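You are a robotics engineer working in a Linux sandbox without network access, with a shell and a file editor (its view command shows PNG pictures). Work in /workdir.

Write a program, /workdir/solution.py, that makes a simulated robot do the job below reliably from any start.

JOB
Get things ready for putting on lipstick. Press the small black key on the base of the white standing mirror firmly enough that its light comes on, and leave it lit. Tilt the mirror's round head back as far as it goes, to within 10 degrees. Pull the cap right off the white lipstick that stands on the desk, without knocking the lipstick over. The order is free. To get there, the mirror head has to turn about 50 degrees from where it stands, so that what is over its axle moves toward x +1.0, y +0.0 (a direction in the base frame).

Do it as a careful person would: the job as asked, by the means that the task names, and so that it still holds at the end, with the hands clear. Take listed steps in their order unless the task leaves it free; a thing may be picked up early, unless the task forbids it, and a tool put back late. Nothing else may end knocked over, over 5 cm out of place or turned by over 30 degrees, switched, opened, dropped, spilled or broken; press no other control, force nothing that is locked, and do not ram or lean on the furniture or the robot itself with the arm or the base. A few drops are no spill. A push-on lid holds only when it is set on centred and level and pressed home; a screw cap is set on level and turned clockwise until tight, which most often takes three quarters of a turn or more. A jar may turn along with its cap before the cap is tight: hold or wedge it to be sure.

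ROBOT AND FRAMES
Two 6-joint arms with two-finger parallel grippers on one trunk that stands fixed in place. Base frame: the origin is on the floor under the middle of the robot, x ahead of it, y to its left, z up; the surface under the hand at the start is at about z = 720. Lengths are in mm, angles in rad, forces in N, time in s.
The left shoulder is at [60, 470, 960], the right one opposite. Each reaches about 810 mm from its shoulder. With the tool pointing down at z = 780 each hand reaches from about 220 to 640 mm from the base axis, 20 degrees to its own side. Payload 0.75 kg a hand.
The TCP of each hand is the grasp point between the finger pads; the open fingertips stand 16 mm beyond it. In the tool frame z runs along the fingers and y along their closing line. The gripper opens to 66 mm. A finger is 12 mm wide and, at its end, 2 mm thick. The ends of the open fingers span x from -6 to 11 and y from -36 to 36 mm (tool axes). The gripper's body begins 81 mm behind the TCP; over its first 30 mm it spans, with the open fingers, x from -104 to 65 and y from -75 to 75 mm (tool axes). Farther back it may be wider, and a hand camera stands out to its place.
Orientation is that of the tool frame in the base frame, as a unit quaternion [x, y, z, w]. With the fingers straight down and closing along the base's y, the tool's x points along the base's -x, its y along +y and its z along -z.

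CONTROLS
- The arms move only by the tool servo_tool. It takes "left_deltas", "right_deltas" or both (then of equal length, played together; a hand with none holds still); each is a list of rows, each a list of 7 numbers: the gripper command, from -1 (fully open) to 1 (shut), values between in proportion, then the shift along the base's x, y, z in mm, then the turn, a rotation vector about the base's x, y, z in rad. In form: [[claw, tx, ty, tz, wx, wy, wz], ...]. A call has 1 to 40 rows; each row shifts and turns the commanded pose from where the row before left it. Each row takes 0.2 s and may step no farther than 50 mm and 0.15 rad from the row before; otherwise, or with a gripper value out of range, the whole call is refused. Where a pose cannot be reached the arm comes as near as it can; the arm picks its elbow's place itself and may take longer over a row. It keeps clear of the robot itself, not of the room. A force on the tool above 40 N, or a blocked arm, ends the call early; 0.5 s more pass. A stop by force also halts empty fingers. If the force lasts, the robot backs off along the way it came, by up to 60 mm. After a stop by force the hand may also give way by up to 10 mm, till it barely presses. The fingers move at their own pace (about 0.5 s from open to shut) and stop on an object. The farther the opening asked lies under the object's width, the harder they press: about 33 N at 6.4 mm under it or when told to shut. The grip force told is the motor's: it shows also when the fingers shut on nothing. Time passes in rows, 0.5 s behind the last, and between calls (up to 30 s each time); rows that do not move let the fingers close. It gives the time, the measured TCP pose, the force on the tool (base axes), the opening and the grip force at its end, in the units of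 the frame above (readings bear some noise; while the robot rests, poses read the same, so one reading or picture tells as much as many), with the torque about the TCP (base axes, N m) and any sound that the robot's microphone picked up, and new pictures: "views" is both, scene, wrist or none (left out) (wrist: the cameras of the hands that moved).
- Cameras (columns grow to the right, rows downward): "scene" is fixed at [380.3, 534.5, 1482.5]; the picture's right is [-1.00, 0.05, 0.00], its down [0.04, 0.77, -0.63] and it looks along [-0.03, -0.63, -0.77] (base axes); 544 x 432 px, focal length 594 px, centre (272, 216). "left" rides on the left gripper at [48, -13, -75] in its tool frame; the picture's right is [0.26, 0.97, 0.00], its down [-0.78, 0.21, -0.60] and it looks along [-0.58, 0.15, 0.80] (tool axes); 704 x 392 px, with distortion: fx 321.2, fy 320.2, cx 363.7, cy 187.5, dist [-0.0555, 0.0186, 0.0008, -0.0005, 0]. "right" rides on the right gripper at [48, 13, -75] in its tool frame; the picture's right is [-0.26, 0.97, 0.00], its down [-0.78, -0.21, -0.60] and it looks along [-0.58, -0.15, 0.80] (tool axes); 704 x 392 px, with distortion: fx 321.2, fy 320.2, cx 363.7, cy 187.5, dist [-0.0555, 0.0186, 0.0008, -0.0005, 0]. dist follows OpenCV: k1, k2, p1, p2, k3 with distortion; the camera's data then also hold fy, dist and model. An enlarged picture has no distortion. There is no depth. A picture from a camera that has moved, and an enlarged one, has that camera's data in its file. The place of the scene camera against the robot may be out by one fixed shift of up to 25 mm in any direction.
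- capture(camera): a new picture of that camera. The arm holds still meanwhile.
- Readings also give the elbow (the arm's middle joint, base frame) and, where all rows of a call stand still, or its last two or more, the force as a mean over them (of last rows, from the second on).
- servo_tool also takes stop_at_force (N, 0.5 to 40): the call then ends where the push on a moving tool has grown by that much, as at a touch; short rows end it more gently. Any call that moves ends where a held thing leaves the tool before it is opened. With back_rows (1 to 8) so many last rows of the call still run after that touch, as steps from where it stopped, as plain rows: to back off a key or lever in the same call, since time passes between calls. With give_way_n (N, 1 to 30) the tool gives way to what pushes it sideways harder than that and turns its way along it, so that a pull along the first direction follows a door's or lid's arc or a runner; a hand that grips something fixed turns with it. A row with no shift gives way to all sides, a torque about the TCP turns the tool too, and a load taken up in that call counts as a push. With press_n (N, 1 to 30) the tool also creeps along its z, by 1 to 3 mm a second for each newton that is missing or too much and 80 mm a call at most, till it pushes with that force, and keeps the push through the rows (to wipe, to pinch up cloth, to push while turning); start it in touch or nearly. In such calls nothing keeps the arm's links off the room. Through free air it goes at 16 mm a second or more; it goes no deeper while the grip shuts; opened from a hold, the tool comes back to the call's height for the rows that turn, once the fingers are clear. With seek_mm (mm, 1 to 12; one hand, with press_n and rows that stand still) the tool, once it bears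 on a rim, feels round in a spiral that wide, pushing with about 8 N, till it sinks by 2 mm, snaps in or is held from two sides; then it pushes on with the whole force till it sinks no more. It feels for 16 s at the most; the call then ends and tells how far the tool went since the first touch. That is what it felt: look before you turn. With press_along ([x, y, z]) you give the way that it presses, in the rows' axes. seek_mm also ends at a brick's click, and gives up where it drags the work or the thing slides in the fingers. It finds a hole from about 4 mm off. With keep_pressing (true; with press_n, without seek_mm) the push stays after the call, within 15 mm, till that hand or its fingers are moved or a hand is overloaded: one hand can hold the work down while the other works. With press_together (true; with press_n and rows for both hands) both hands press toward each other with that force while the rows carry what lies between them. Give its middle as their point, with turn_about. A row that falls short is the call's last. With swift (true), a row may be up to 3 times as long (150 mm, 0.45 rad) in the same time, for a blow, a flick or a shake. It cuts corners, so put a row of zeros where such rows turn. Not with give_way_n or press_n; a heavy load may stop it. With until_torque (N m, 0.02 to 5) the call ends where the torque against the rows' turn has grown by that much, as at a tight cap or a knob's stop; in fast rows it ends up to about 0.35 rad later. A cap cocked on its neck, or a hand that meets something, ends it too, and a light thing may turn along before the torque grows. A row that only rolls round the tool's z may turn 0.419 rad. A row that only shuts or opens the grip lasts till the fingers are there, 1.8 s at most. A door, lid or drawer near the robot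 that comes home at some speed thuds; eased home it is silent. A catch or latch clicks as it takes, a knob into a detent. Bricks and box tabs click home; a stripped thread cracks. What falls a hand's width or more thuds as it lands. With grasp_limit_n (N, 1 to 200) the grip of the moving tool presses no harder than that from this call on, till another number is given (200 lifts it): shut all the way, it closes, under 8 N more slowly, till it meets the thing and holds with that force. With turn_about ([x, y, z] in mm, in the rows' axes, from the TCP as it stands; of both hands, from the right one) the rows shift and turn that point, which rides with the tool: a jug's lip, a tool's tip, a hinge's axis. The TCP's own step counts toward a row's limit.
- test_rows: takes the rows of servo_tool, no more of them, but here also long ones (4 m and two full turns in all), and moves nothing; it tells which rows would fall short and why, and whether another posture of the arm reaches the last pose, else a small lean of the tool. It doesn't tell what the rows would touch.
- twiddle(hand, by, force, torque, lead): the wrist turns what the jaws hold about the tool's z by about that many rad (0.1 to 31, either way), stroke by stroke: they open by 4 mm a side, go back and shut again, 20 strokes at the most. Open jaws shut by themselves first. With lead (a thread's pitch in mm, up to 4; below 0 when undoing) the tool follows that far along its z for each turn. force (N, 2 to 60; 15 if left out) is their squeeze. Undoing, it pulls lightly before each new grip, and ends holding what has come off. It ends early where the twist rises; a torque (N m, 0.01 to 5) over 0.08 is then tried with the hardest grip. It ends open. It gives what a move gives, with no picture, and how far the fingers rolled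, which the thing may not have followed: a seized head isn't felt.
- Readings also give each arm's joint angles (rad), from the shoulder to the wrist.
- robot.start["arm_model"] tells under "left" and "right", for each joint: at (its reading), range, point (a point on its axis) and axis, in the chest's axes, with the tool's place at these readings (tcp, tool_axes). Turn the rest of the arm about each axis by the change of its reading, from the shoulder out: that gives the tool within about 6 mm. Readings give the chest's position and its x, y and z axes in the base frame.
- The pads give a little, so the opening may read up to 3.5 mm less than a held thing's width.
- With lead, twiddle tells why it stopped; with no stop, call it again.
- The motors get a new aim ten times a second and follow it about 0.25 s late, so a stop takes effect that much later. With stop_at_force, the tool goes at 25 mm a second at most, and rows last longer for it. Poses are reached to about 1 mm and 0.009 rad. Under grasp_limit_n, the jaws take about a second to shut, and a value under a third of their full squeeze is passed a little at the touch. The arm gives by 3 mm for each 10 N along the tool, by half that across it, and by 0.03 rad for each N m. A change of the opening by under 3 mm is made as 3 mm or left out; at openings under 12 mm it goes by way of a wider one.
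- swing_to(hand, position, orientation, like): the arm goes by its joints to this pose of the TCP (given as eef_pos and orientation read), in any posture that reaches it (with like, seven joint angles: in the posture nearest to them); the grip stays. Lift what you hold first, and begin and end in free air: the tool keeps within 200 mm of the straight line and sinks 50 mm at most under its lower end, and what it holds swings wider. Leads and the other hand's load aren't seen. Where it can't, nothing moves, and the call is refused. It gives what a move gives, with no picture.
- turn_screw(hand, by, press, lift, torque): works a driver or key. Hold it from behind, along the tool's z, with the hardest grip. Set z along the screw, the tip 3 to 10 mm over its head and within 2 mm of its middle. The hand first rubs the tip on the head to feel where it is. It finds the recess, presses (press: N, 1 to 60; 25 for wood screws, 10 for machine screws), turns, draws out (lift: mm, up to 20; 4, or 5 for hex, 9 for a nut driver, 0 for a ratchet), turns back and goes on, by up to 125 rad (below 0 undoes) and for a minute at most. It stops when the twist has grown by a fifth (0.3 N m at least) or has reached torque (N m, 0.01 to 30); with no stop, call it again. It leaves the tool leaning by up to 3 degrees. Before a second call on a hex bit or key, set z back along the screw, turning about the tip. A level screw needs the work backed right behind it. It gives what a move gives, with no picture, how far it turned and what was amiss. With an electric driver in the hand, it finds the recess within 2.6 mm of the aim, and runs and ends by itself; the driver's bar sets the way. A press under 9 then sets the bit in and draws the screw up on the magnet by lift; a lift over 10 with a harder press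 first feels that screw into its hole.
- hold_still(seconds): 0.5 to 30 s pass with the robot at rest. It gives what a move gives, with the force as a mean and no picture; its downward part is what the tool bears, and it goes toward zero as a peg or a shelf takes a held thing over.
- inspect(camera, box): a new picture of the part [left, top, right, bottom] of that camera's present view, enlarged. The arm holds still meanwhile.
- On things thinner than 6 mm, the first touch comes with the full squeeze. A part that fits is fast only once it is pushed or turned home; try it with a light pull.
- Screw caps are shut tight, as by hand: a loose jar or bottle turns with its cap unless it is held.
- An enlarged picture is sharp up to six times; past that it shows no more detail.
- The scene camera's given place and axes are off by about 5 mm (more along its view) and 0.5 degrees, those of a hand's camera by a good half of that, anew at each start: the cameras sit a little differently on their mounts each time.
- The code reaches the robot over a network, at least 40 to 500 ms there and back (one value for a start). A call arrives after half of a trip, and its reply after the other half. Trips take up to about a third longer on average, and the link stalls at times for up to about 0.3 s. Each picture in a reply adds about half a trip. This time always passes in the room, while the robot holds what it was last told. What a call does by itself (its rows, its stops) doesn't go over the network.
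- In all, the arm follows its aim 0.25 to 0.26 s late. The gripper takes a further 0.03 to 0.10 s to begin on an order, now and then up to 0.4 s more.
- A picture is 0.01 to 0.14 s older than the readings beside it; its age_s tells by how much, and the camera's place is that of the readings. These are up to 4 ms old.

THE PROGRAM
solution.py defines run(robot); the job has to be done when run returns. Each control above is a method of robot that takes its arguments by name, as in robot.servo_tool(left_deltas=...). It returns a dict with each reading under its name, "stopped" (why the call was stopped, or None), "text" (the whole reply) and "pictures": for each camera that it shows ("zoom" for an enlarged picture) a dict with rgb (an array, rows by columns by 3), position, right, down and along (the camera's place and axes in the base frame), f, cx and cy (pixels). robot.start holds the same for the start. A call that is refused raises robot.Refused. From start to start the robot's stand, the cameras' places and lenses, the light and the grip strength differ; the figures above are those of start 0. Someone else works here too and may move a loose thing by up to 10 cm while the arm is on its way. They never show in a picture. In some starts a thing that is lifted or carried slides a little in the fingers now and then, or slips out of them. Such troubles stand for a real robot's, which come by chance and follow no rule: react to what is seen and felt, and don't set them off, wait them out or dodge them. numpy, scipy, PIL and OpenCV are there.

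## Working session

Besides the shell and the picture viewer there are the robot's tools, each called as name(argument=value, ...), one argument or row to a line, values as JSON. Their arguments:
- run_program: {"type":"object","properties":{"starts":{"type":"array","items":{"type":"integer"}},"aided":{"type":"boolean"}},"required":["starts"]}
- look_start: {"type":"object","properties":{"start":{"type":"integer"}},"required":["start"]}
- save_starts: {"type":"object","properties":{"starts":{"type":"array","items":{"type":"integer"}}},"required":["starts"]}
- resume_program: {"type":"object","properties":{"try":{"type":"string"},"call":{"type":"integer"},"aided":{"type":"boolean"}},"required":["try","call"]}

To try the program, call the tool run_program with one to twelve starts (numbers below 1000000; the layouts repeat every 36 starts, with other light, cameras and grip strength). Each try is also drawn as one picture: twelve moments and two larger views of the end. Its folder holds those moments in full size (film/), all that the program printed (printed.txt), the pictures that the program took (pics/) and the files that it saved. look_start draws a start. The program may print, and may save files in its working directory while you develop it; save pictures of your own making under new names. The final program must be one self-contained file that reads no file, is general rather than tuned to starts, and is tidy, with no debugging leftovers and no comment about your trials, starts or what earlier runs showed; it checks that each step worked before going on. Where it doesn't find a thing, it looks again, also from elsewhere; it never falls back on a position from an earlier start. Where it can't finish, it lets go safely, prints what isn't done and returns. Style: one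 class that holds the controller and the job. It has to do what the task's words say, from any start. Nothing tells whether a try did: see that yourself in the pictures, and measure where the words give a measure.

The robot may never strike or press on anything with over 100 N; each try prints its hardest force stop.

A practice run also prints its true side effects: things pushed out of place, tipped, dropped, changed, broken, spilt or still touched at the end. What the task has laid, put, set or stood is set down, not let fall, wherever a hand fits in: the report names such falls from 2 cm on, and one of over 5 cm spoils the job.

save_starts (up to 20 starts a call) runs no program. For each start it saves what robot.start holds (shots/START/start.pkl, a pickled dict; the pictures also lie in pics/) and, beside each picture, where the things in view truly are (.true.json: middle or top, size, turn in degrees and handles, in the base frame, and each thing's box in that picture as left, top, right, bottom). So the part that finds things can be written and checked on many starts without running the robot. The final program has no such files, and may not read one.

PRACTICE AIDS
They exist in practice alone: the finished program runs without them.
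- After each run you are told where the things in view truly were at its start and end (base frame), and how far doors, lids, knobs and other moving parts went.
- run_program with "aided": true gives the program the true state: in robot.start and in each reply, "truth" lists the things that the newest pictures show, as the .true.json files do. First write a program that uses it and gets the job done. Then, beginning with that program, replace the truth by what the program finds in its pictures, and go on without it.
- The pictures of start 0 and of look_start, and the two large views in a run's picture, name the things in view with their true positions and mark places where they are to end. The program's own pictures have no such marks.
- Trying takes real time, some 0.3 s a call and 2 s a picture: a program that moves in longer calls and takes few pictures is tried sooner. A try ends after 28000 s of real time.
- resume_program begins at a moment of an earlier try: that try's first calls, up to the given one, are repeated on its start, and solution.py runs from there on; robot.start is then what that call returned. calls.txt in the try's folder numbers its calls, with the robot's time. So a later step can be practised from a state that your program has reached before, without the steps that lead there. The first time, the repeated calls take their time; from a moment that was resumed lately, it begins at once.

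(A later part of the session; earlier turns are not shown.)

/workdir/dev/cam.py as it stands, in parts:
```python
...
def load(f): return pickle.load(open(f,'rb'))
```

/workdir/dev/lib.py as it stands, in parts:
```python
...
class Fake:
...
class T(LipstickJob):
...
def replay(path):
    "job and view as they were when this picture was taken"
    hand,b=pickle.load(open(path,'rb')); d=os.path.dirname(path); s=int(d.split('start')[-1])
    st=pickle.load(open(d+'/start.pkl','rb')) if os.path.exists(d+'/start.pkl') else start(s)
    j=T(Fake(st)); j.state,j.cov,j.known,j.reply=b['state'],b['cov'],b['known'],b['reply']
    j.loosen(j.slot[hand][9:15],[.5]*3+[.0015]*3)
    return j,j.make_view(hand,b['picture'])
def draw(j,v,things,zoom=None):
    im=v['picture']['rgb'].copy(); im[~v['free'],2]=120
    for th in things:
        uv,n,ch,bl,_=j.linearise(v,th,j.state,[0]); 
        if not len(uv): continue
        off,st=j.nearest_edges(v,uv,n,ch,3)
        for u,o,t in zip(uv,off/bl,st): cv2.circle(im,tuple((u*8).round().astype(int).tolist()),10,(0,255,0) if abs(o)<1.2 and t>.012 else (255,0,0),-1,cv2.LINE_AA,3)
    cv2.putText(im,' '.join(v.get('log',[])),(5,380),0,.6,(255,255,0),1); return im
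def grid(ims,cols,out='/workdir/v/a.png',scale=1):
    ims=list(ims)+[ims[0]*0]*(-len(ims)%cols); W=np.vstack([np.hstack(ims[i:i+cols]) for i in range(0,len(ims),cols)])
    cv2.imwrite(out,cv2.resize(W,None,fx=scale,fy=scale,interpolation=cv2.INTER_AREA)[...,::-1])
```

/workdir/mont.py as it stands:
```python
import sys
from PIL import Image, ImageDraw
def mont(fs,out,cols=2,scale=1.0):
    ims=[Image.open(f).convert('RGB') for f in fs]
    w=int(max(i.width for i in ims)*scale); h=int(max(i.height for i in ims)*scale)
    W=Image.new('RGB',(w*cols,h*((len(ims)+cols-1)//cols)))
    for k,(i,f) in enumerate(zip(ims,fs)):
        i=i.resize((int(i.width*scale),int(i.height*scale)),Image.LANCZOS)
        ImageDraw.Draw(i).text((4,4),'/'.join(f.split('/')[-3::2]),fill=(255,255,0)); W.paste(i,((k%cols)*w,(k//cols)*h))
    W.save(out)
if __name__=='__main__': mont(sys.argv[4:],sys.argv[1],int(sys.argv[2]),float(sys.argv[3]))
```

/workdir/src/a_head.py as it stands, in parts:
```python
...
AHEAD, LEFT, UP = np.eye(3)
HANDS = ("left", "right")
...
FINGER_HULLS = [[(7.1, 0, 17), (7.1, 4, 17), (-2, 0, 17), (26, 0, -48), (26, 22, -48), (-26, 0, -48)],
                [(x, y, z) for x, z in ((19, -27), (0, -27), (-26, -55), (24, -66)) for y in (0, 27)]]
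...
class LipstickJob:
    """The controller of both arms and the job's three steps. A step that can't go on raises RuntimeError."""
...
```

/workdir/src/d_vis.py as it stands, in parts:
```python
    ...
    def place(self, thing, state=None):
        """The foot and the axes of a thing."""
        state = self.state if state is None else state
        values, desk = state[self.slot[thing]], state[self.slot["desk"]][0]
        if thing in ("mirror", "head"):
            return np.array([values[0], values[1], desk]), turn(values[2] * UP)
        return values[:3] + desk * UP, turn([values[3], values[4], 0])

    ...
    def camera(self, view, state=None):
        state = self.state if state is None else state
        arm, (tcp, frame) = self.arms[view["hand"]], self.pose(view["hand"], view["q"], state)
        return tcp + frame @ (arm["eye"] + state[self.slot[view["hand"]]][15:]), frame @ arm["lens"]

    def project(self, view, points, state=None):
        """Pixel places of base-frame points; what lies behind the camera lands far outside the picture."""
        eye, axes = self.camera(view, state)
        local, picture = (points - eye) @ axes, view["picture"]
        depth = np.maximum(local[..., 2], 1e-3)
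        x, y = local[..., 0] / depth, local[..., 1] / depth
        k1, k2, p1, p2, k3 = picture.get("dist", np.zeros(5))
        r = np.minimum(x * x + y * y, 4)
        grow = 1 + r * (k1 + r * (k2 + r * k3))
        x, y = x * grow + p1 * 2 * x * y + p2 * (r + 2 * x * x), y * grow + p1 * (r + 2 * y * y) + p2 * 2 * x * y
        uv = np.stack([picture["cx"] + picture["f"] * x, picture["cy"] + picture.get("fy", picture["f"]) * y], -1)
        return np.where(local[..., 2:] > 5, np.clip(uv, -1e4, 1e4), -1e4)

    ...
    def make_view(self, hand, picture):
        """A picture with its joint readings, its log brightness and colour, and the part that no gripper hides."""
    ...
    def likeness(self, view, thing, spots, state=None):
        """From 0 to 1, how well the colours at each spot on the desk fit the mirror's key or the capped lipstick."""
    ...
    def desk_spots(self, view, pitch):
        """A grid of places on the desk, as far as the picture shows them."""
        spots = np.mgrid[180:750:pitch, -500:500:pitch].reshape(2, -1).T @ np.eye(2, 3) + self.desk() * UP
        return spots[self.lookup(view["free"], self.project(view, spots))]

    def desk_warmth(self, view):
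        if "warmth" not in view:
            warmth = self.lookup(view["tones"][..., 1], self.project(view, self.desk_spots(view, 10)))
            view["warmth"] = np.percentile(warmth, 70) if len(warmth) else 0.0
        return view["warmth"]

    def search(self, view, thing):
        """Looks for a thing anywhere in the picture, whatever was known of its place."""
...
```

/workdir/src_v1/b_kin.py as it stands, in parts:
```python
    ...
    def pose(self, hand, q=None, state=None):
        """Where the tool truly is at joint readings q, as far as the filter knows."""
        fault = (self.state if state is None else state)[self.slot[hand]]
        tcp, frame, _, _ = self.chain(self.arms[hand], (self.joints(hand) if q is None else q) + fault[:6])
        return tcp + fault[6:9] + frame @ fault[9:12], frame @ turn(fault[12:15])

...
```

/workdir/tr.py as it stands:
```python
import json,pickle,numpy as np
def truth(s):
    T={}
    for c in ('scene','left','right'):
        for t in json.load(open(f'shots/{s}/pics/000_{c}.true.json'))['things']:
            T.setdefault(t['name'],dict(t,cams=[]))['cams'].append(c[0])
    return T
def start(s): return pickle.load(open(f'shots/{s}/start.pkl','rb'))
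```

```bash
cd /workdir && awk '/plan_grasps/{f=1} /uncapped True/{f=0} f' runs/016_start81234/log.txt | cut -c1-170
```

```text
 83.8 plan_grasps 28.7 [70 35] [-40  42]
 95.7 v18 r stic 0.81 | M [423.5  85.4   0.4   9.8] L [ 415.  -153.1   -0.2] d 721.3
100.5 settle r 0.9 -> 0.9 in 0 tip [ 408.2 -173.5  737.5] push 0.0 F [-6.7, -4.7, 9.1] [-0.4, 0.08, 0.01]
100.5 v19 r stic 0.84 | M [423.5  85.4   0.4   9.8] L [ 415.  -153.1   -0.2] d 721.4
107.2 settle r 2.2 -> 0.9 in 3 tip [ 417.2 -149.5  726.3] push 0.0 F [8.5, 4.8, -13.8] [-0.34, 0.11, 0.0]
107.2 v20 r stic 0.87 | M [423.5  85.4   0.4   9.8] L [ 415.1 -153.2   -0.2] d 721.4
107.2 settle r 0.6 -> 0.6 in 0 tip [ 416.8 -149.7  725.9] push 0.0 F [8.5, 4.8, -13.8] [-0.34, 0.11, 0.0]
111.5 grip r 17.2 25.4 [ 416.3 -149.6  725.8]
113.3 settle r 1.0 -> 1.0 in 0 tip [ 416.7 -149.   725.7] push -6 F [-7.3, -6.6, 13.4] [0.42, 0.01, 0.12]
118.3 v21 l stic 0.92 | M [423.5  85.4   0.4   9.8] L [ 415.8 -151.2    0.2] d 721.2
123.8 settle l 3.5 -> 1.8 in 1 tip [ 396.6 -138.1  790.1] push 0.0 F [-7.7, 19.9, 7.2] [-0.27, 0.04, -0.22]
123.8 v22 l stic 0.97 | M [423.5  85.5   0.4   9.8] L [ 415.9 -151.3    0.1] d 721.2
131.4 settle l 2.1 -> 2.4 in 4 tip [ 414.7 -153.4  777.5] push 0.0 F [-5.8, 11.1, -3.4] [-0.27, -0.08, -0.23]
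131.4 v23 l stic 0.88 | M [423.5  85.4   0.3   9.8] L [ 415.7 -151.3    0.1] d 721.2
135.6 settle l 2.3 -> 2.4 in 3 tip [ 417.8 -153.9  780.1] push 0.0 F [-1.2, 4.8, -2.1] [0.27, 0.11, 0.2]
139.2 grip l 17.8 25.3 [ 418.  -154.1  780.3]
140.3 push l 2 [ 418.1 -153.9  780.3] [5.9, -15.2, -5.7]
141.6 push l 4 [ 418.3 -153.8  780.4] [1.1, -7.2, -3.9]
142.8 REPLY None ['heard: pop'] [ 419.6 -154.9  784.6]
142.8 push l 6 [ 419.6 -154.9  784.6] [-5.1, 11.8, -4.5]
146.7 settle l 12.5 -> 3.7 in 2 tip [ 417.7 -153.4  794.8] push 0.0 F [10.5, -26.6, -10.7] [0.35, 0.18, 0.29]
148.3 settle l 1.9 -> 1.9 in 0 tip [ 417.9 -153.   807.3] push 0.0 F [8.8, -23.2, -10.4] [-0.18, 0.02, -0.08]
155.9 settle l 3.5 -> 5.4 in 5 tip [ 416.7 -157.   825.6] push 0.0 F [5.8, -15.1, 7.8] [-0.4, -0.08, -0.23]
163.8 settle l 12.4 -> 1.8 in 2 tip [ 368.3 -112.8  761.6] push 0.0 F [-5.8, 17.0, 8.8] [-0.18, 0.1, -0.32]
167.9 settle l 5.9 -> 3.5 in 2 tip [ 370.3 -109.8  748.7] push -2 F [-3.3, 8.8, 0.5] [-0.2, 0.16, -0.32]
194.5 MOVED white-cased pink lipstick [ 420. -160.  735.] -> [ 424. -158.  735.] 1.0 0
194.5 MOVED white-cased pink lipstick cap [ 420. -160.  771.] -> [ 386. -128.  729.] 52.0 90
194.5 v24 r body 0.90 | M [423.5  85.4   0.4   9.8] L [ 418.1 -151.3    0.4] d 721.2
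```

```bash
cd /workdir && python mont.py v/a.png 2 1 runs/016_start114569/o1{2,3,4,5}.jpg && ls runs/016_start81234/film/ && awk '$1>160 && $1<196' runs/016_start81234/joints.txt | cut -c1-200; sed -n 1,200p runs/016_start81234/calls.txt | awk 'NR>85 && NR<118' | cut -c1-200
```

```text
00_0s.png
01_18s.png
02_35s.png
03_51s.png
04_72s.png
05_96s.png
06_107s.png
07_128s.png
08_151s.png
09_178s.png
10_215s.png
11_253s.png
161.5 l 7 want [  21   49  135 -336  -70  377] err [  0  33 -31  33   3 -40] slack [  2 -15   6  -2  -7   5] [ 2 17 -9  4 -4 -7] miss 12.4
162.6 l 1 want [  0  33 -31  33   3 -40] err [  0   0 -26  39   5 -33] slack [ 2 17 -9  4 -4 -7] [ 2 17 -9  4  7 -7] miss 9.2
163.8 l 1 want [  0   0 -26  39   5 -33] err [  0  -7  12 -34  -5  31] slack [ 2 17 -9  4  7 -7] [ 2 10  3 -4  2  7] miss 1.8
165.6 l 4 want [  0  23   3 -80 -12  81] err [ 0  5  5  0  2 -1] slack [ 2 10  3 -4  2  7] [ 2 17  9 -4 -5  6] miss 5.9
166.7 l 1 want [ 0  5  5  0  2 -1] err [-2 -3 -9 -3  2  8] slack [ 2 17  9 -4 -5  6] [ 0 14  0 -4  7  4] miss 6.7
167.9 l 1 want [-2 -3 -9 -3  2  8] err [  1  -3   2  -5 -12   6] slack [ 0 14  0 -4  7  4] [ -2 -17  -7  -4  -5   7] miss 3.5
169.3 l 2 want [0 0 0 0 0 0] err [  2   0   0  19   0 -19] slack [ -2 -17  -7  -4  -5   7] [ -1 -17  -2   4  -5  -7] miss 2.3
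173.1 l 6 want [ 21 -86 127 -90   6 113] err [  2 -15  -3  20  -1 -18] slack [ -1 -17  -2   4  -5  -7] [  2 -17   6   4   6  -7] miss 10.0
174.3 l 1 want [  2 -15  -3  20  -1 -18] err [  0  -8  10 -13   2  12] slack [  2 -17   6   4   6  -7] [  2 -17   1  -4  -5   5] miss 2.4
176.0 l 4 want [  19 -121  102   46   19  -37] err [  2   1  14 -18  -7  20] slack [  2 -17   1  -4  -5   5] [  2 -16   9  -4   0   7] miss 5.9
179.5 r 4 want [ 0  0  0  0 -1  1] err [  5   1   7   7  -4 -11] slack [-2 17 -9  3  7  3] [ 2 13 -2  4 -6 -4] miss 3.8
183.4 r 6 want [-47 -63  77 -42  18  -5] err [ 2  2 -5  0 -6  2] slack [ 2 13 -2  4 -6 -4] [  0 -15   4  -4   1  -5] miss 1.4
185.2 r 4 want [ -42 -140   80  -96  -23   80] err [ 3 -7  5  5 -6 -9] slack [  0 -15   4  -4   1  -5] [  0 -17   9   1  -7  -2] miss 1.3
191.6 l 18 want [-403 -926  317 1273 1076 -796] err [-17  -8  69  20 -57 -22] slack [  2 -16   9  -4   0   7] [ -2 -17   9   4  -7  -7] miss 18.6
194.5 r 9 want [  304  -344   -50 -1896  -447  2454] err [  4   4  10  22 -13 -21] slack [  0 -17   9   1  -7  -2] [  2 -13   9   4  -7  -7] miss 4.3
86 151.0 s servo_tool
87 152.2 s servo_tool
88 153.4 s servo_tool
89 154.7 s servo_tool
90 155.9 s servo_tool
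91 157.9 s servo_tool
92 159.1 s servo_tool
93 161.5 s servo_tool
94 162.6 s servo_tool
95 163.8 s servo_tool
96 165.6 s servo_tool
97 166.7 s servo_tool
98 167.9 s servo_tool
99 169.3 s servo_tool
100 171.0 s servo_tool
101 173.1 s servo_tool
102 174.3 s servo_tool
103 176.0 s servo_tool
104 177.8 s servo_tool
105 179.5 s servo_tool
106 181.2 s servo_tool
107 183.4 s servo_tool
108 185.2 s servo_tool
109 186.9 s servo_tool
110 191.6 s servo_tool
111 194.5 s servo_tool
112 195.0 s capture
113 198.3 s servo_tool
114 201.0 s servo_tool
115 201.4 s capture
116 204.0 s servo_tool
117 204.5 s capture
```

View /workdir/v/a.png

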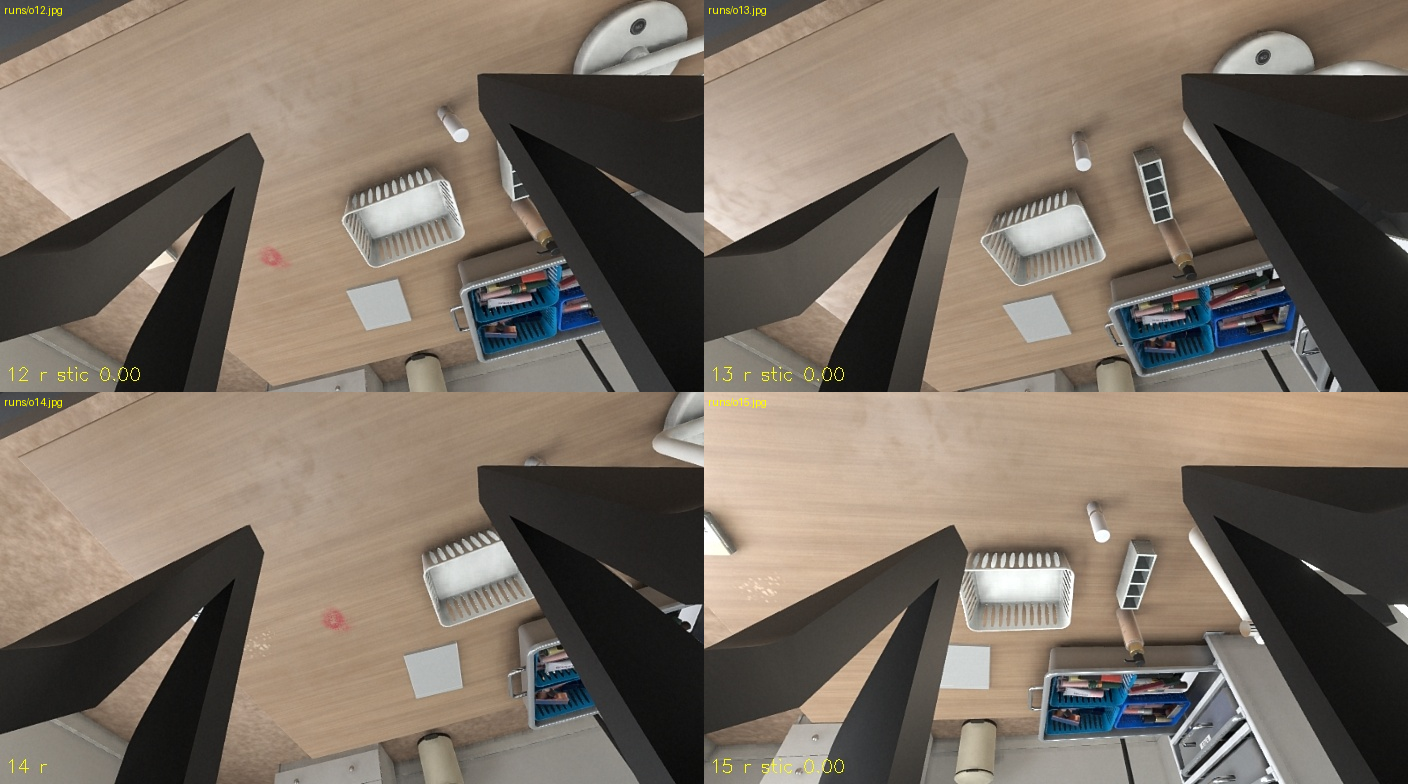

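```bash
cd /workdir && cat dev/lib.py dev/rp.py | head -80
```

```text
import sys,glob,time,pickle,os; sys.path.insert(0,'/workdir')
exec(''.join(open(f'/workdir/src/{n}.py').read() for n in('a_head','b_kin','c_move','d_vis','e_plan','f_job')))
from tr import *
np.set_printoptions(precision=1,suppress=True,linewidth=200)
class Fake:
    def __init__(s,st): s.start=st
def setup(M,L=None,s=0):
    j=LipstickJob(Fake(start(s))); j.known={'mirror','stick'}; j.state[j.slot['mirror'][:2]]=M; j.state[j.slot['stick'][:2]]=np.add(M,[-10,-240]) if L is None else L
    return j
class T(LipstickJob):
    def accept(s,view,thing,share,state,cov):
        view.setdefault('log',[]).append('%s %.2f'%(thing[:4],share)); return super().accept(view,thing,share,state,cov)
def replay(path):
    "job and view as they were when this picture was taken"
    hand,b=pickle.load(open(path,'rb')); d=os.path.dirname(path); s=int(d.split('start')[-1])
    st=pickle.load(open(d+'/start.pkl','rb')) if os.path.exists(d+'/start.pkl') else start(s)
    j=T(Fake(st)); j.state,j.cov,j.known,j.reply=b['state'],b['cov'],b['known'],b['reply']
    j.loosen(j.slot[hand][9:15],[.5]*3+[.0015]*3)
    return j,j.make_view(hand,b['picture'])
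def draw(j,v,things,zoom=None):
    im=v['picture']['rgb'].copy(); im[~v['free'],2]=120
    for th in things:
        uv,n,ch,bl,_=j.linearise(v,th,j.state,[0]); 
        if not len(uv): continue
        off,st=j.nearest_edges(v,uv,n,ch,3)
        for u,o,t in zip(uv,off/bl,st): cv2.circle(im,tuple((u*8).round().astype(int).tolist()),10,(0,255,0) if abs(o)<1.2 and t>.012 else (255,0,0),-1,cv2.LINE_AA,3)
    cv2.putText(im,' '.join(v.get('log',[])),(5,380),0,.6,(255,255,0),1); return im
def grid(ims,cols,out='/workdir/v/a.png',scale=1):
    ims=list(ims)+[ims[0]*0]*(-len(ims)%cols); W=np.vstack([np.hstack(ims[i:i+cols]) for i in range(0,len(ims),cols)])
    cv2.imwrite(out,cv2.resize(W,None,fx=scale,fy=scale,interpolation=cv2.INTER_AREA)[...,::-1])
exec(open('/workdir/dev/lib.py').read())
ims=[]
for a in sys.argv[1:]:
    run,n,th=a.split(':'); j,v=replay(glob.glob(f'/workdir/runs/{run}*/v{int(n):02d}.pkl')[0])
    for t in th.split(','):
        (j.search(v,t[1:]) if t[0]=='?' else j.match(v,t))
    th=[t.strip('?') for t in th.split(',')]
    print(a,v['log'],[len(j.linearise(v,t,j.state,[0])[0]) for t in th],[j.state[j.slot[t]] for t in th]); ims.append(draw(j,v,th))
grid(ims,2)
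```

```bash
cd /workdir && cat > dev/d1.py <<'EOF'
exec(open('/workdir/dev/lib.py').read())
ims=[]
for n in (12,13,15):
    j,v=replay(f'/workdir/runs/016_start114569/v{n}.pkl')
    spots=j.desk_spots(v,3); sc=np.concatenate([j.likeness(v,'stick',p) for p in np.array_split(spots,4)])
    print(n,'warm',j.desk_warmth(v),'best',spots[np.argmax(sc)],sc.max())
    al=j.align
    def align(view,thing,prior,cov,least=None):
        r=al(view,thing,prior,cov,least); print('  fit %.2f'%r[0],r[1][j.slot['stick']],'like %.2f'%j.likeness(view,thing,j.place(thing,r[1])[0][None],r[1])[0]); j.last=r; return r
    j.align=align
    j.search(v,'stick'); st=j.last[1]
    j.state=st; 
    foot=j.place('stick')[0]; u=j.project(v,foot+35*UP).astype(int)
    im=draw(j,v,['stick']); raw=v['picture']['rgb']
    ims+= [cv2.resize(a[max(u[1]-40,0):u[1]+40,u[0]-40:u[0]+40],(400,400),interpolation=cv2.INTER_CUBIC) for a in (raw,im)]
grid(ims,4)
EOF
python dev/d1.py
```

```text
12 warm 0.44611502 best [ 708.  -218.   720.3] 0.1376364529132843
  fit 0.38 [ 676.2 -125.6   -0.    -0.    -0. ] like 0.00
  fit 0.18 [ 720.9 -275.5   -0.    -0.    -0. ] like 0.00
13 warm 0.382167 best [ 534.  -146.   720.3] 0.34770944714546204
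  fit 0.38 [ 443.1 -138.7   -0.     0.    -0. ] like 0.00
  fit 0.58 [ 482.3 -216.6    0.     0.    -0. ] like 0.00
  fit 0.48 [398.5 -94.2  -0.    0.   -0. ] like 0.00
  fit 0.71 [348.1 -73.1   0.    0.   -0. ] like 0.00
15 warm 0.39024997 best [ 528.  -173.   720.3] 1.0
  fit 0.66 [ 415.4 -159.2   -0.     0.    -0. ] like 0.00
  fit 0.65 [ 419.  -167.2   -0.     0.    -0. ] like 0.00
  fit 0.54 [ 443.2 -226.6    0.     0.    -0. ] like 0.00
  fit 0.52 [ 506.7 -183.4    0.    -0.     0. ] like 0.14
```

View /workdir/v/a.png

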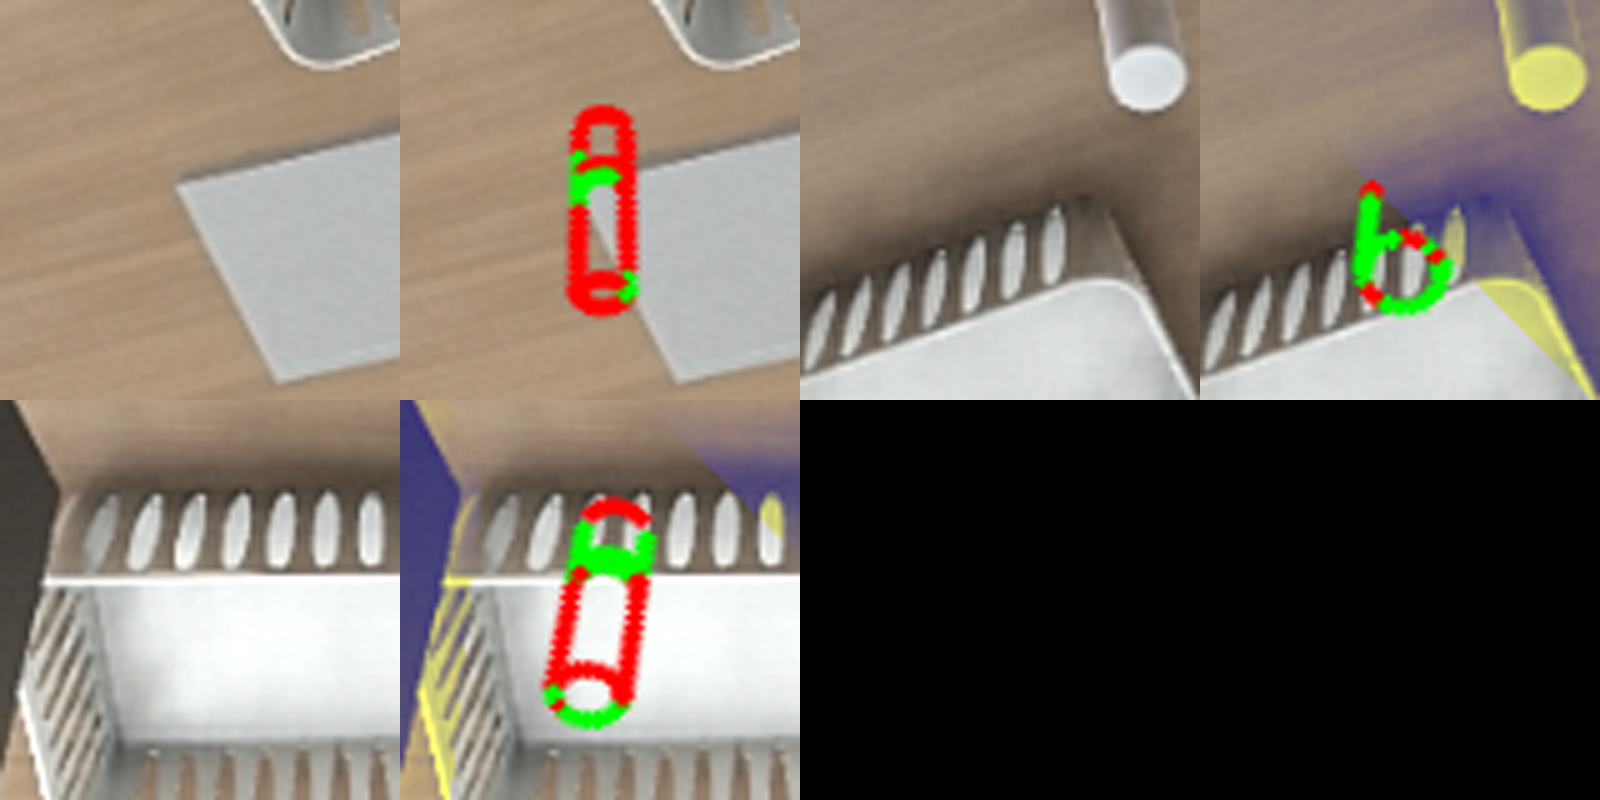

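```bash
cd /workdir && cat > dev/d1.py <<'EOF'
exec(open('/workdir/dev/lib.py').read())
ims=[]
for n in (12,13):
    j,v=replay(f'/workdir/runs/016_start114569/v{n}.pkl')
    print(j.known, j.state[j.slot['right']], j.arms['right']['eye'])
    tcp, frame = j.pose('right'); eye,ax=j.camera(v)
    for side in (1,-1):
        for hull in FINGER_HULLS:
            P=tcp + (np.add(hull, v["half"] * LEFT) * [1, side, 1]) @ frame.T
            print(((P-eye)@ax)[:,2], j.project(v,P).astype(int).tolist())
    ims.append(draw(j,v,['fingers']))
grid(ims,2)
EOF
python dev/d1.py; python - <<'EOF'
import pickle,glob,numpy as np,sys
exec(open('/workdir/dev/lib.py').read())
for d in sorted(glob.glob('/workdir/runs/01[3-6]*')):
    try: st=pickle.load(open(d+'/start.pkl','rb'))
    except: continue
    j=LipstickJob(Fake(st))
    for h in HANDS: j.make_view(h,st['pictures'][h])
    print(d[-14:], [(j.arms[h]['eye'].round(1).tolist(), j.state[j.slot[h]][15:].round(1).tolist()) for h in HANDS])
EOF
```

```text
{'fingers', 'mirror', 'left', 'right'} [ 0.   0.   0.   0.   0.   0.   0.   0.   0.   0.   0.   0.   0.   0.   0.  -7.6 -0.7  6.9] [ 48.1  11.1 -75. ]
[84.2 83.6 89.5 21.1 17.8 51.1] [[477, 77], [492, 73], [479, 108], [733, 111], [1266, 0], [597, 399]]
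[42.  37.9 53.  48.9 45.5 41.4  7.8  3.7] [[566, 95], [799, 42], [554, 201], [729, 168], [625, 453], [869, 451], [1508, 496], [-10000, -10000]]
[94.2 94.8 99.4 31.1 34.4 61. ] [[250, 133], [237, 137], [263, 159], [-17, 268], [-200, 307], [235, 434]]
[52.  56.  62.9 67.  55.4 59.5 17.8 21.8] [[142, 194], [18, 224], [204, 267], [95, 286], [223, 481], [97, 489], [-375, 586], [-653, 599]]
{'fingers', 'mirror', 'left', 'right'} [ 0.   0.   0.   0.   0.   0.   0.   0.   0.   0.   0.   0.   0.   0.   0.  -7.6 -0.7  6.9] [ 48.1  11.1 -75. ]
[84.2 83.6 89.5 21.1 17.8 51.1] [[477, 77], [492, 73], [479, 108], [733, 111], [1266, 0], [597, 399]]
[42.  37.9 53.  48.9 45.5 41.4  7.8  3.7] [[566, 95], [799, 42], [554, 201], [729, 168], [625, 453], [869, 451], [1508, 496], [-10000, -10000]]
[94.2 94.8 99.4 31.1 34.4 61. ] [[250, 133], [237, 137], [263, 159], [-17, 268], [-200, 307], [235, 434]]
[52.  56.  62.9 67.  55.4 59.5 17.8 21.8] [[142, 194], [18, 224], [204, 267], [95, 286], [223, 481], [97, 489], [-375, 586], [-653, 599]]
uns/013_start0 [([47.8, -11.8, -74.1], [2.1, -0.1, 1.6]), ([48.2, 11.2, -75.1], [-0.1, 0.6, -4.7])]
uns/013_start3 [([47.9, -11.8, -74.2], [-2.2, 1.6, -0.7]), ([48.1, 11.1, -74.9], [-4.5, 0.3, 5.6])]
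uns/013_start4 [([48.0, -11.8, -74.5], [-1.6, -1.6, -0.9]), ([48.1, 11.2, -75.2], [-3.2, 0.5, 6.8])]
uns/013_start5 [([47.7, -11.7, -74.3], [1.8, 1.4, 0.2]), ([48.1, 11.3, -75.0], [-3.4, -0.8, 0.3])]
uns/013_start7 [([47.6, -11.6, -74.3], [-0.2, -2.8, 3.2]), ([48.2, 11.2, -75.1], [-2.9, -1.5, 2.7])]
uns/013_start8 [([47.9, -11.7, -74.5], [-2.1, -3.7, -0.6]), ([48.0, 11.3, -75.1], [-0.2, 2.3, -1.0])]
ns/014_start10 [([48.0, -11.6, -74.3], [0.7, -3.0, -3.9]), ([48.3, 11.4, -75.1], [-1.1, 2.0, -2.0])]
ns/014_start11 [([47.8, -11.7, -74.0], [-2.1, -0.4, 2.6]), ([48.0, 11.0, -74.9], [2.9, -2.7, -3.4])]
ns/014_start12 [([47.6, -11.8, -74.2], [-2.0, 0.3, 3.2]), ([48.0, 11.2, -75.1], [-1.0, 1.7, 1.1])]
ns/014_start13 [([47.6, -11.6, -74.0], [2.6, 1.0, -0.6]), ([48.1, 11.5, -75.1], [0.0, 0.0, 0.0])]
ns/014_start15 [([47.7, -11.7, -74.4], [0.5, -3.7, 0.8]), ([48.4, 11.1, -75.2], [0.6, 1.6, -2.3])]
ns/014_start16 [([47.5, -11.5, -74.3], [3.3, -1.9, 1.4]), ([48.0, 11.3, -75.1], [-1.5, -0.5, 4.8])]
ns/014_start17 [([48.1, -11.7, -74.0], [-1.6, -1.0, 3.4]), ([48.3, 11.2, -74.9], [0.7, 1.7, 2.1])]
ns/014_start18 [([48.0, -11.5, -74.3], [0.6, -0.4, 0.8]), ([48.3, 11.3, -75.1], [-1.6, 0.4, 0.4])]
ns/014_start19 [([47.6, -11.8, -74.3], [3.0, 0.8, -1.4]), ([48.1, 11.2, -75.2], [-2.1, -0.8, 4.2])]
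uns/014_start9 [([47.8, -11.7, -74.2], [-3.1, -0.2, 1.6]), ([48.3, 11.2, -75.2], [-0.5, -1.8, 2.2])]
/015_start1001 [([47.6, -11.6, -74.2], [2.8, -2.0, -0.8]), ([48.1, 11.4, -74.8], [-0.1, -0.9, -0.6])]
/015_start2002 [([47.6, -11.8, -74.5], [1.8, -0.1, 0.5]), ([47.9, 11.1, -75.1], [3.2, 2.3, 0.9])]
uns/015_start3 [([47.9, -11.8, -74.2], [-2.2, 1.6, -0.7]), ([48.1, 11.1, -74.9], [-4.5, 0.3, 5.6])]
/015_start3003 [([47.9, -11.9, -74.3], [3.8, -4.4, -1.5]), ([48.1, 11.2, -75.0], [0.9, 1.6, -3.1])]
/015_start4004 [([47.9, -11.6, -74.6], [-1.8, 1.0, 2.2]), ([48.5, 11.2, -75.3], [-2.2, 1.9, 4.5])]
uns/015_start5 [([47.7, -11.7, -74.3], [1.8, 1.4, 0.2]), ([48.1, 11.3, -75.0], [-3.4, -0.8, 0.3])]
015_start50005 [([48.0, -11.8, -74.3], [-0.0, -0.6, 1.2]), ([48.1, 11.0, -74.9], [-1.0, -0.8, 3.8])]
15_start600006 [([47.9, -11.7, -74.3], [0.1, -2.6, -4.1]), ([48.4, 11.3, -75.0], [-2.3, -1.6, 3.1])]
16_start103456 [([47.8, -11.7, -74.7], [-1.5, 0.1, 2.9]), ([48.2, 11.3, -75.0], [-0.0, 1.0, 4.0])]
16_start114569 [([47.8, -11.7, -74.2], [-7.4, -0.1, 5.4]), ([48.1, 11.1, -75.0], [-7.6, -0.7, 6.9])]
16_start125678 [([47.9, -11.5, -74.0], [2.7, -2.9, 1.4]), ([48.4, 11.3, -74.8], [0.6, 2.7, -0.3])]
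16_start136789 [([48.0, -11.9, -74.2], [-0.5, -1.9, 0.5]), ([48.2, 11.0, -75.1], [-1.7, 1.8, 2.9])]
16_start147890 [([47.7, -11.6, -74.3], [0.9, 0.5, -0.7]), ([48.2, 11.4, -75.1], [-3.3, 4.2, 1.3])]
016_start70007 [([48.0, -11.8, -74.7], [-4.3, -0.4, 4.2]), ([48.5, 11.1, -74.9], [-6.3, 4.3, 1.8])]
016_start81234 [([47.7, -11.7, -74.2], [2.6, 0.4, 0.4]), ([47.9, 11.4, -75.1], [-0.4, 2.1, 0.1])]
016_start92345 [([47.8, -11.8, -74.4], [4.3, -0.5, -3.3]), ([48.1, 11.1, -75.1], [1.3, 2.1, -0.5])]
```

View /workdir/v/a.png

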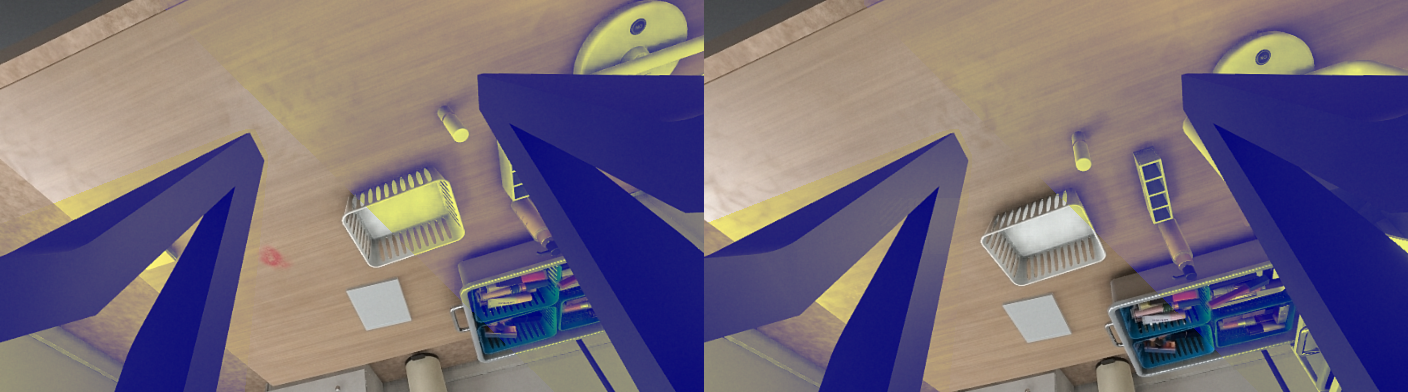

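```bash
cd /workdir && python - <<'EOF'
import pickle,glob,numpy as np,sys
exec(open('/workdir/dev/lib.py').read())
S=[]
for d in sorted(glob.glob('/workdir/runs/01[3-6]*')):
    try: st=pickle.load(open(d+'/start.pkl','rb'))
    except: continue
    j=LipstickJob(Fake(st))
    for h in HANDS:
        j.make_view(h,st['pictures'][h]); S.append(j.arms[h]['lens'].T@j.state[j.slot[h]][15:])
S=np.array(S); print(S.mean(0),S.std(0),abs(S).max(0))
EOF
python - <<'EOF'
import re
p='/workdir/src/d_vis.py'; s=open(p).read()
s=s.replace("depth = np.maximum(local[..., 2], 1e-3)","depth = np.maximum(local[..., 2], 2)")
s=s.replace("return np.where(local[..., 2:] > 5, np.clip(uv, -1e4, 1e4), -1e4)","return np.clip(uv, -1e4, 1e4)")
open(p,'w').write(s)
EOF
cat > solution.py <<'EOF'
import numpy as np
def run(robot):
    for cam in ("left","right"):
        r = robot.capture(camera=cam)
        print([(t['name'], t['centre'], t.get('yaw'), t.get('tilt')) for t in r['truth'] if 'lipstick' in t['name'] and 'stand' not in t['name']])
    robot.inspect(camera="scene", box=[200,120,360,250])
    print(r['left_opening'])
EOF
```

```text
[ 0.2 -0.3  1.1] [1.9 1.7 3.3] [ 5.8  3.8 10.1]
```

resume_program(
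  try="016_start81234",
  call=99,
  aided=true,
)

```text
start 81234: the program crashed; ended at 171 s after 3 calls; force stops 0; side effects: lipstick peony is still touched; lipstick peony/cap is still touched; picture: runs/017_start81234/film.png
truly, at the start (base frame, mm): mirror light key middle [388.0, 80.0, 738.0], slid to -0.0 (shut 0.0, open 2.0); mirror head middle [431.0, 80.0, 930.0], turned to 10.0 degrees (shut -10.0, open 60.0); white-cased pink lipstick middle [420.0, -160.0, 735.0], turned 0.0 degrees; lid middle [500.0, 330.0, 847.0], turned 80.0 degrees; white-cased pink lipstick cap middle [420.0, -160.0, 771.0], turned 0.0 degrees; lighted mirror middle [430.0, 80.0, 831.0], turned -90.0 degrees; micellar water bottle middle [500.0, 330.0, 786.0], turned 80.0 degrees; foundation brush middle [600.0, 311.0, 804.0], turned -9.0 degrees; blending brush middle [582.0, 359.0, 804.0], turned -130.0 degrees; lipstick stand middle [525.0, -80.0, 739.0], turned 0.0 degrees; foundation pump middle [625.0, -72.0, 826.0], slid to -0.0 (shut 0.0, open 5.0); powder brush middle [560.0, 220.0, 736.0], turned 4.0 degrees; eyeshadow brush middle [633.0, 350.0, 804.0], turned 110.0 degrees
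truly, at the end (base frame, mm): mirror light key middle [388.0, 80.0, 738.0], slid to -0.0 (shut 0.0, open 2.0); mirror head middle [431.0, 80.0, 930.0], turned to 10.0 degrees (shut -10.0, open 60.0); white-cased pink lipstick middle [421.0, -158.0, 735.0], turned 2.0 degrees; white-cased pink lipstick sleeve middle [420.0, -157.0, 767.0], turned to 1.4 degrees (shut 0.0, open 540.0); white-cased pink lipstick cap middle [388.0, -126.0, 742.0], turned 32.0 degrees; lipstick stand middle [525.0, -80.0, 739.0], turned 0.0 degrees; white basket middle [550.0, -260.0, 748.0], turned 3.0 degrees; lighted mirror middle [430.0, 80.0, 831.0], turned -90.0 degrees; foundation bottle middle [625.0, -70.0, 767.0], turned 0.0 degrees; foundation pump middle [625.0, -72.0, 826.0], slid to -0.0 (shut 0.0, open 5.0); swatch board middle [790.0, -370.0, 723.0], turned -4.0 degrees
truly, parts that move: mirror light key slides from 0 (shut) to 2 (open) mm: -0 at the start, -0 to 1.1 on the way, -0 at the end; mirror head turns from -10 (shut) to 60 (open) degrees: 10 at the start, 10 to 10 on the way, 10 at the end; foundation pump slides from 0 (shut) to 5 (open) mm: -0 at the start, -0 to -0 on the way, -0 at the end; white-cased pink lipstick sleeve turns from 0 (shut) to 540 (open) degrees: 1.4 at the start, 1.4 to 1.4 on the way, 1.4 at the end
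[('white-cased pink lipstick', [421.0, -158.0, 735.0], 2.0, 2), ('white-cased pink lipstick sleeve', [420.0, -157.0, 767.0], None, None), ('white-cased pink lipstick cap', [388.0, -126.0, 742.0], 32.0, 70), ('orange liquid lipstick cap', [770.0, -101.0, 762.0], 163.0, 88), ('orange liquid lipstick', [776.0, -79.0, 761.0], 163.0, 88)]
[('white-cased pink lipstick', [421.0, -158.0, 735.0], 2.0, 2), ('white-cased pink lipstick sleeve', [420.0, -157.0, 767.0], None, None), ('white-cased pink lipstick cap', [388.0, -126.0, 742.0], 32.0, 70)]
Traceback (most recent call last):
  File "solution.py", line 7, in run
    print(r['left_opening'])
          ~^^^^^^^^^^^^^^^^
KeyError: 'left_opening'
```

```bash
cd /workdir && cat > solution.py <<'EOF'
import numpy as np
def run(robot):
    for cam in ("left","right"):
        r = robot.capture(camera=cam)
        print([(t['name'][-6:], t['centre'], t.get('yaw'), t.get('tilt')) for t in r['truth'] if 'white-cased' in t['name']])
EOF
sed -n '72,86p' runs/016_start81234/calls.txt; awk '$1>135 && $1<162' runs/016_start81234/joints.txt | cut -c1-200
```

```text
72 131.9 s capture
73 133.3 s servo_tool
74 134.5 s servo_tool
75 135.6 s servo_tool
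76 137.4 s servo_tool
77 139.2 s servo_tool
78 140.3 s servo_tool
79 141.6 s servo_tool
80 142.8 s servo_tool
81 144.3 s servo_tool
82 145.6 s servo_tool
83 146.7 s servo_tool
84 148.3 s servo_tool
85 149.8 s servo_tool
86 151.0 s servo_tool
135.6 l 1 want [ -1  -2  -6  13  -4 -12] err [ 1  0  3 -1  3  4] slack [ 2 -9  3  4  3 -5] [ -1 -17  -6   3  -4  -3] miss 2.4
140.3 l 1 want [ 0 -2  1  1  1 -2] err [ 0 -2  1  2  0 -2] slack [ -1 -17  -6   3  -4  -3] [ -2 -17   7   4   7  -7] miss 1.0
141.6 l 1 want [ 0 -2  1  2  0 -2] err [ 0 -2  1  4  0  1] slack [ -2 -17   7   4   7  -7] [ -2 -17   9   4   7  -6] miss 0.9
142.8 l 1 want [ 0 -2  1  5  0  1] err [ 0  0  8  7 -4  6] slack [ -2 -17   9   4   7  -6] [ -2 -17   9   4   3   7] miss 3.7
144.3 l 3 want [  0 -34  15  36  16 -28] err [  0 -12  -8  -3  -1 -12] slack [ -2 -17   9   4   3   7] [ -2 -17   1   1   6  -7] miss 12.5
145.6 l 1 want [  0 -12  -8  -3  -1 -12] err [ 0 -8  5 -9 -8  7] slack [ -2 -17   1   1   6  -7] [ -2 -17  -4  -4  -7   0] miss 4.8
146.7 l 1 want [ 0 -8  5 -9 -8  7] err [ 0 -8  6 -6 -5  6] slack [ -2 -17  -4  -4  -7   0] [ -2 -17   9  -4  -7   7] miss 3.7
148.3 l 3 want [  0 -26   8  11   8 -14] err [ 0 -2  3 -6 -8  5] slack [ -2 -17   9  -4  -7   7] [ -2 -17   9  -2  -1  -2] miss 1.9
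149.8 l 3 want [  0 -24   2  16  10 -21] err [ 2  8 -5 -7 -2 10] slack [ -2 -17   9  -2  -1  -2] [-1 -9  4 -3  5  3] miss 3.5
151.0 l 1 want [ 2  8 -5 -7 -2 10] err [ 2  9 -7 -4  3  7] slack [-1 -9  4 -3  5  3] [ 2 17 -9 -4 -4  7] miss 3.9
152.2 l 1 want [ 2  9 -7 -4  3  7] err [ 0  9 11 -5 -7  1] slack [ 2 17 -9 -4 -4  7] [ 2 17  2 -4  0  7] miss 10.8
153.4 l 1 want [ 0  9 11 -5 -7  1] err [ -4   2   9  14   0 -16] slack [ 2 17  2 -4  0  7] [-2 17  9  4 -7 -7] miss 7.4
154.7 l 1 want [ -4   2   9  14   0 -16] err [-2  2  4  0 14  8] slack [-2 17  9  4 -7 -7] [-2 17  9  4  7  1] miss 6.7
155.9 l 1 want [-2  2  4  0 14  8] err [ -2   6  -5   7  14 -14] slack [-2 17  9  4  7  1] [-2 17  4  4  7 -7] miss 5.4
157.9 l 5 want [  31 -150  300 -214  -90  258] err [  1 -23   4 -33 -12  22] slack [-2 17  4  4  7 -7] [  2 -17   9  -4  -7   7] miss 17.3
159.1 l 1 want [  1 -23   4 -33 -12  22] err [ 0  2 -3  2 -3 -2] slack [  2 -17   9  -4  -7   7] [  2 -15   6  -2  -7   5] miss 1.1
161.5 l 7 want [  21   49  135 -336  -70  377] err [  0  33 -31  33   3 -40] slack [  2 -15   6  -2  -7   5] [ 2 17 -9  4 -4 -7] miss 12.4
```

resume_program(
  try="016_start81234",
  call=85,
  aided=true,
)

```text
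start 81234: the program ran to its end; ended at 151 s after 2 calls; force stops 0; side effects: lipstick peony is still touched; lipstick peony/cap is still touched; picture: runs/018_start81234/film.png
truly, at the start (base frame, mm): mirror light key middle [388.0, 80.0, 738.0], slid to -0.0 (shut 0.0, open 2.0); mirror head middle [431.0, 80.0, 930.0], turned to 10.0 degrees (shut -10.0, open 60.0); white-cased pink lipstick middle [420.0, -160.0, 735.0], turned 0.0 degrees; lid middle [500.0, 330.0, 847.0], turned 80.0 degrees; white-cased pink lipstick cap middle [420.0, -160.0, 771.0], turned 0.0 degrees; lighted mirror middle [430.0, 80.0, 831.0], turned -90.0 degrees; micellar water bottle middle [500.0, 330.0, 786.0], turned 80.0 degrees; foundation brush middle [600.0, 311.0, 804.0], turned -9.0 degrees; blending brush middle [582.0, 359.0, 804.0], turned -130.0 degrees; lipstick stand middle [525.0, -80.0, 739.0], turned 0.0 degrees; foundation pump middle [625.0, -72.0, 826.0], slid to -0.0 (shut 0.0, open 5.0); powder brush middle [560.0, 220.0, 736.0], turned 4.0 degrees; eyeshadow brush middle [633.0, 350.0, 804.0], turned 110.0 degrees
truly, at the end (base frame, mm): mirror light key middle [388.0, 80.0, 738.0], slid to -0.0 (shut 0.0, open 2.0); mirror head middle [431.0, 80.0, 930.0], turned to 10.0 degrees (shut -10.0, open 60.0); white-cased pink lipstick middle [420.0, -158.0, 735.0], turned 1.0 degrees; white-cased pink lipstick sleeve middle [420.0, -158.0, 767.0], turned to 0.3 degrees (shut 0.0, open 540.0); white-cased pink lipstick cap middle [420.0, -158.0, 803.0], turned 2.0 degrees; lipstick stand middle [525.0, -80.0, 739.0], turned 0.0 degrees; white basket middle [550.0, -260.0, 748.0], turned 3.0 degrees; foundation pump middle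 [625.0, -72.0, 826.0], slid to -0.0 (shut 0.0, open 5.0); foundation bottle middle [625.0, -70.0, 767.0], turned 0.0 degrees; lighted mirror middle [430.0, 80.0, 831.0], turned -90.0 degrees; gloss basket middle [787.0, -113.0, 756.0], turned -3.0 degrees; mulberry lip cream middle [782.0, 3.0, 783.0], turned -3.0 degrees; swatch board middle [790.0, -370.0, 723.0], turned -4.0 degrees
truly, parts that move: mirror light key slides from 0 (shut) to 2 (open) mm: -0 at the start, -0 to 1.1 on the way, -0 at the end; mirror head turns from -10 (shut) to 60 (open) degrees: 10 at the start, 10 to 10 on the way, 10 at the end; foundation pump slides from 0 (shut) to 5 (open) mm: -0 at the start, -0 to -0 on the way, -0 at the end; white-cased pink lipstick sleeve turns from 0 (shut) to 540 (open) degrees: 0.3 at the start, 0.3 to 0.3 on the way, 0.3 at the end
[('pstick', [420.0, -158.0, 735.0], 1.0, 1), ('sleeve', [420.0, -158.0, 767.0], None, None), ('ck cap', [420.0, -158.0, 803.0], 2.0, 1)]
[('pstick', [420.0, -158.0, 735.0], 1.0, 1), ('sleeve', [420.0, -158.0, 767.0], None, None), ('ck cap', [420.0, -158.0, 803.0], 2.0, 1)]
```

resume_program(
  try="016_start81234",
  call=92,
  aided=true,
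)

```text
start 81234: the program ran to its end; ended at 161 s after 2 calls; force stops 0; side effects: lipstick peony is still touched; lipstick peony/cap is still touched; picture: runs/019_start81234/film.png
truly, at the start (base frame, mm): mirror light key middle [388.0, 80.0, 738.0], slid to -0.0 (shut 0.0, open 2.0); mirror head middle [431.0, 80.0, 930.0], turned to 10.0 degrees (shut -10.0, open 60.0); white-cased pink lipstick middle [420.0, -160.0, 735.0], turned 0.0 degrees; lid middle [500.0, 330.0, 847.0], turned 80.0 degrees; white-cased pink lipstick cap middle [420.0, -160.0, 771.0], turned 0.0 degrees; lighted mirror middle [430.0, 80.0, 831.0], turned -90.0 degrees; micellar water bottle middle [500.0, 330.0, 786.0], turned 80.0 degrees; foundation brush middle [600.0, 311.0, 804.0], turned -9.0 degrees; blending brush middle [582.0, 359.0, 804.0], turned -130.0 degrees; lipstick stand middle [525.0, -80.0, 739.0], turned 0.0 degrees; foundation pump middle [625.0, -72.0, 826.0], slid to -0.0 (shut 0.0, open 5.0); powder brush middle [560.0, 220.0, 736.0], turned 4.0 degrees; eyeshadow brush middle [633.0, 350.0, 804.0], turned 110.0 degrees
truly, at the end (base frame, mm): mirror light key middle [388.0, 80.0, 738.0], slid to -0.0 (shut 0.0, open 2.0); mirror head middle [431.0, 80.0, 930.0], turned to 10.0 degrees (shut -10.0, open 60.0); white-cased pink lipstick middle [421.0, -158.0, 735.0], turned 1.0 degrees; white-cased pink lipstick bullet middle [420.0, -157.0, 764.0], slid to 0.1 (shut -1.0, open 23.0); white-cased pink lipstick sleeve middle [420.0, -157.0, 767.0], turned to 1.5 degrees (shut 0.0, open 540.0); white-cased pink lipstick cap middle [401.0, -145.0, 812.0], turned 16.0 degrees; lipstick stand middle [525.0, -80.0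, 739.0], turned 0.0 degrees; white basket middle [550.0, -260.0, 748.0], turned 3.0 degrees; foundation bottle middle [625.0, -70.0, 767.0], turned 0.0 degrees; lighted mirror middle [430.0, 80.0, 831.0], turned -90.0 degrees; foundation pump middle [625.0, -72.0, 826.0], slid to -0.0 (shut 0.0, open 5.0); gloss basket middle [787.0, -113.0, 756.0], turned -3.0 degrees; mulberry lip cream middle [782.0, 3.0, 783.0], turned -3.0 degrees; swatch board middle [790.0, -370.0, 723.0], turned -4.0 degrees
truly, parts that move: mirror light key slides from 0 (shut) to 2 (open) mm: -0 at the start, -0 to -0 on the way, -0 at the end; mirror head turns from -10 (shut) to 60 (open) degrees: 10 at the start, 10 to 10 on the way, 10 at the end; foundation pump slides from 0 (shut) to 5 (open) mm: -0 at the start, -0 to -0 on the way, -0 at the end; white-cased pink lipstick sleeve turns from 0 (shut) to 540 (open) degrees: 0.3 at the start, -0 to 1.5 on the way, 1.5 at the end; white-cased pink lipstick bullet slides from -1 (shut) to 23 (open) mm: 0.1 at the start, 0.1 to 0.1 on the way, 0.1 at the end
[('pstick', [421.0, -158.0, 735.0], 1.0, 2), ('bullet', [420.0, -157.0, 764.0], None, None), ('sleeve', [420.0, -157.0, 767.0], None, None), ('ck cap', [401.0, -145.0, 812.0], 16.0, 48)]
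[('pstick', [421.0, -158.0, 735.0], 1.0, 2), ('bullet', [420.0, -157.0, 764.0], None, None), ('sleeve', [420.0, -157.0, 767.0], None, None), ('ck cap', [401.0, -145.0, 812.0], 16.0, 48)]
```

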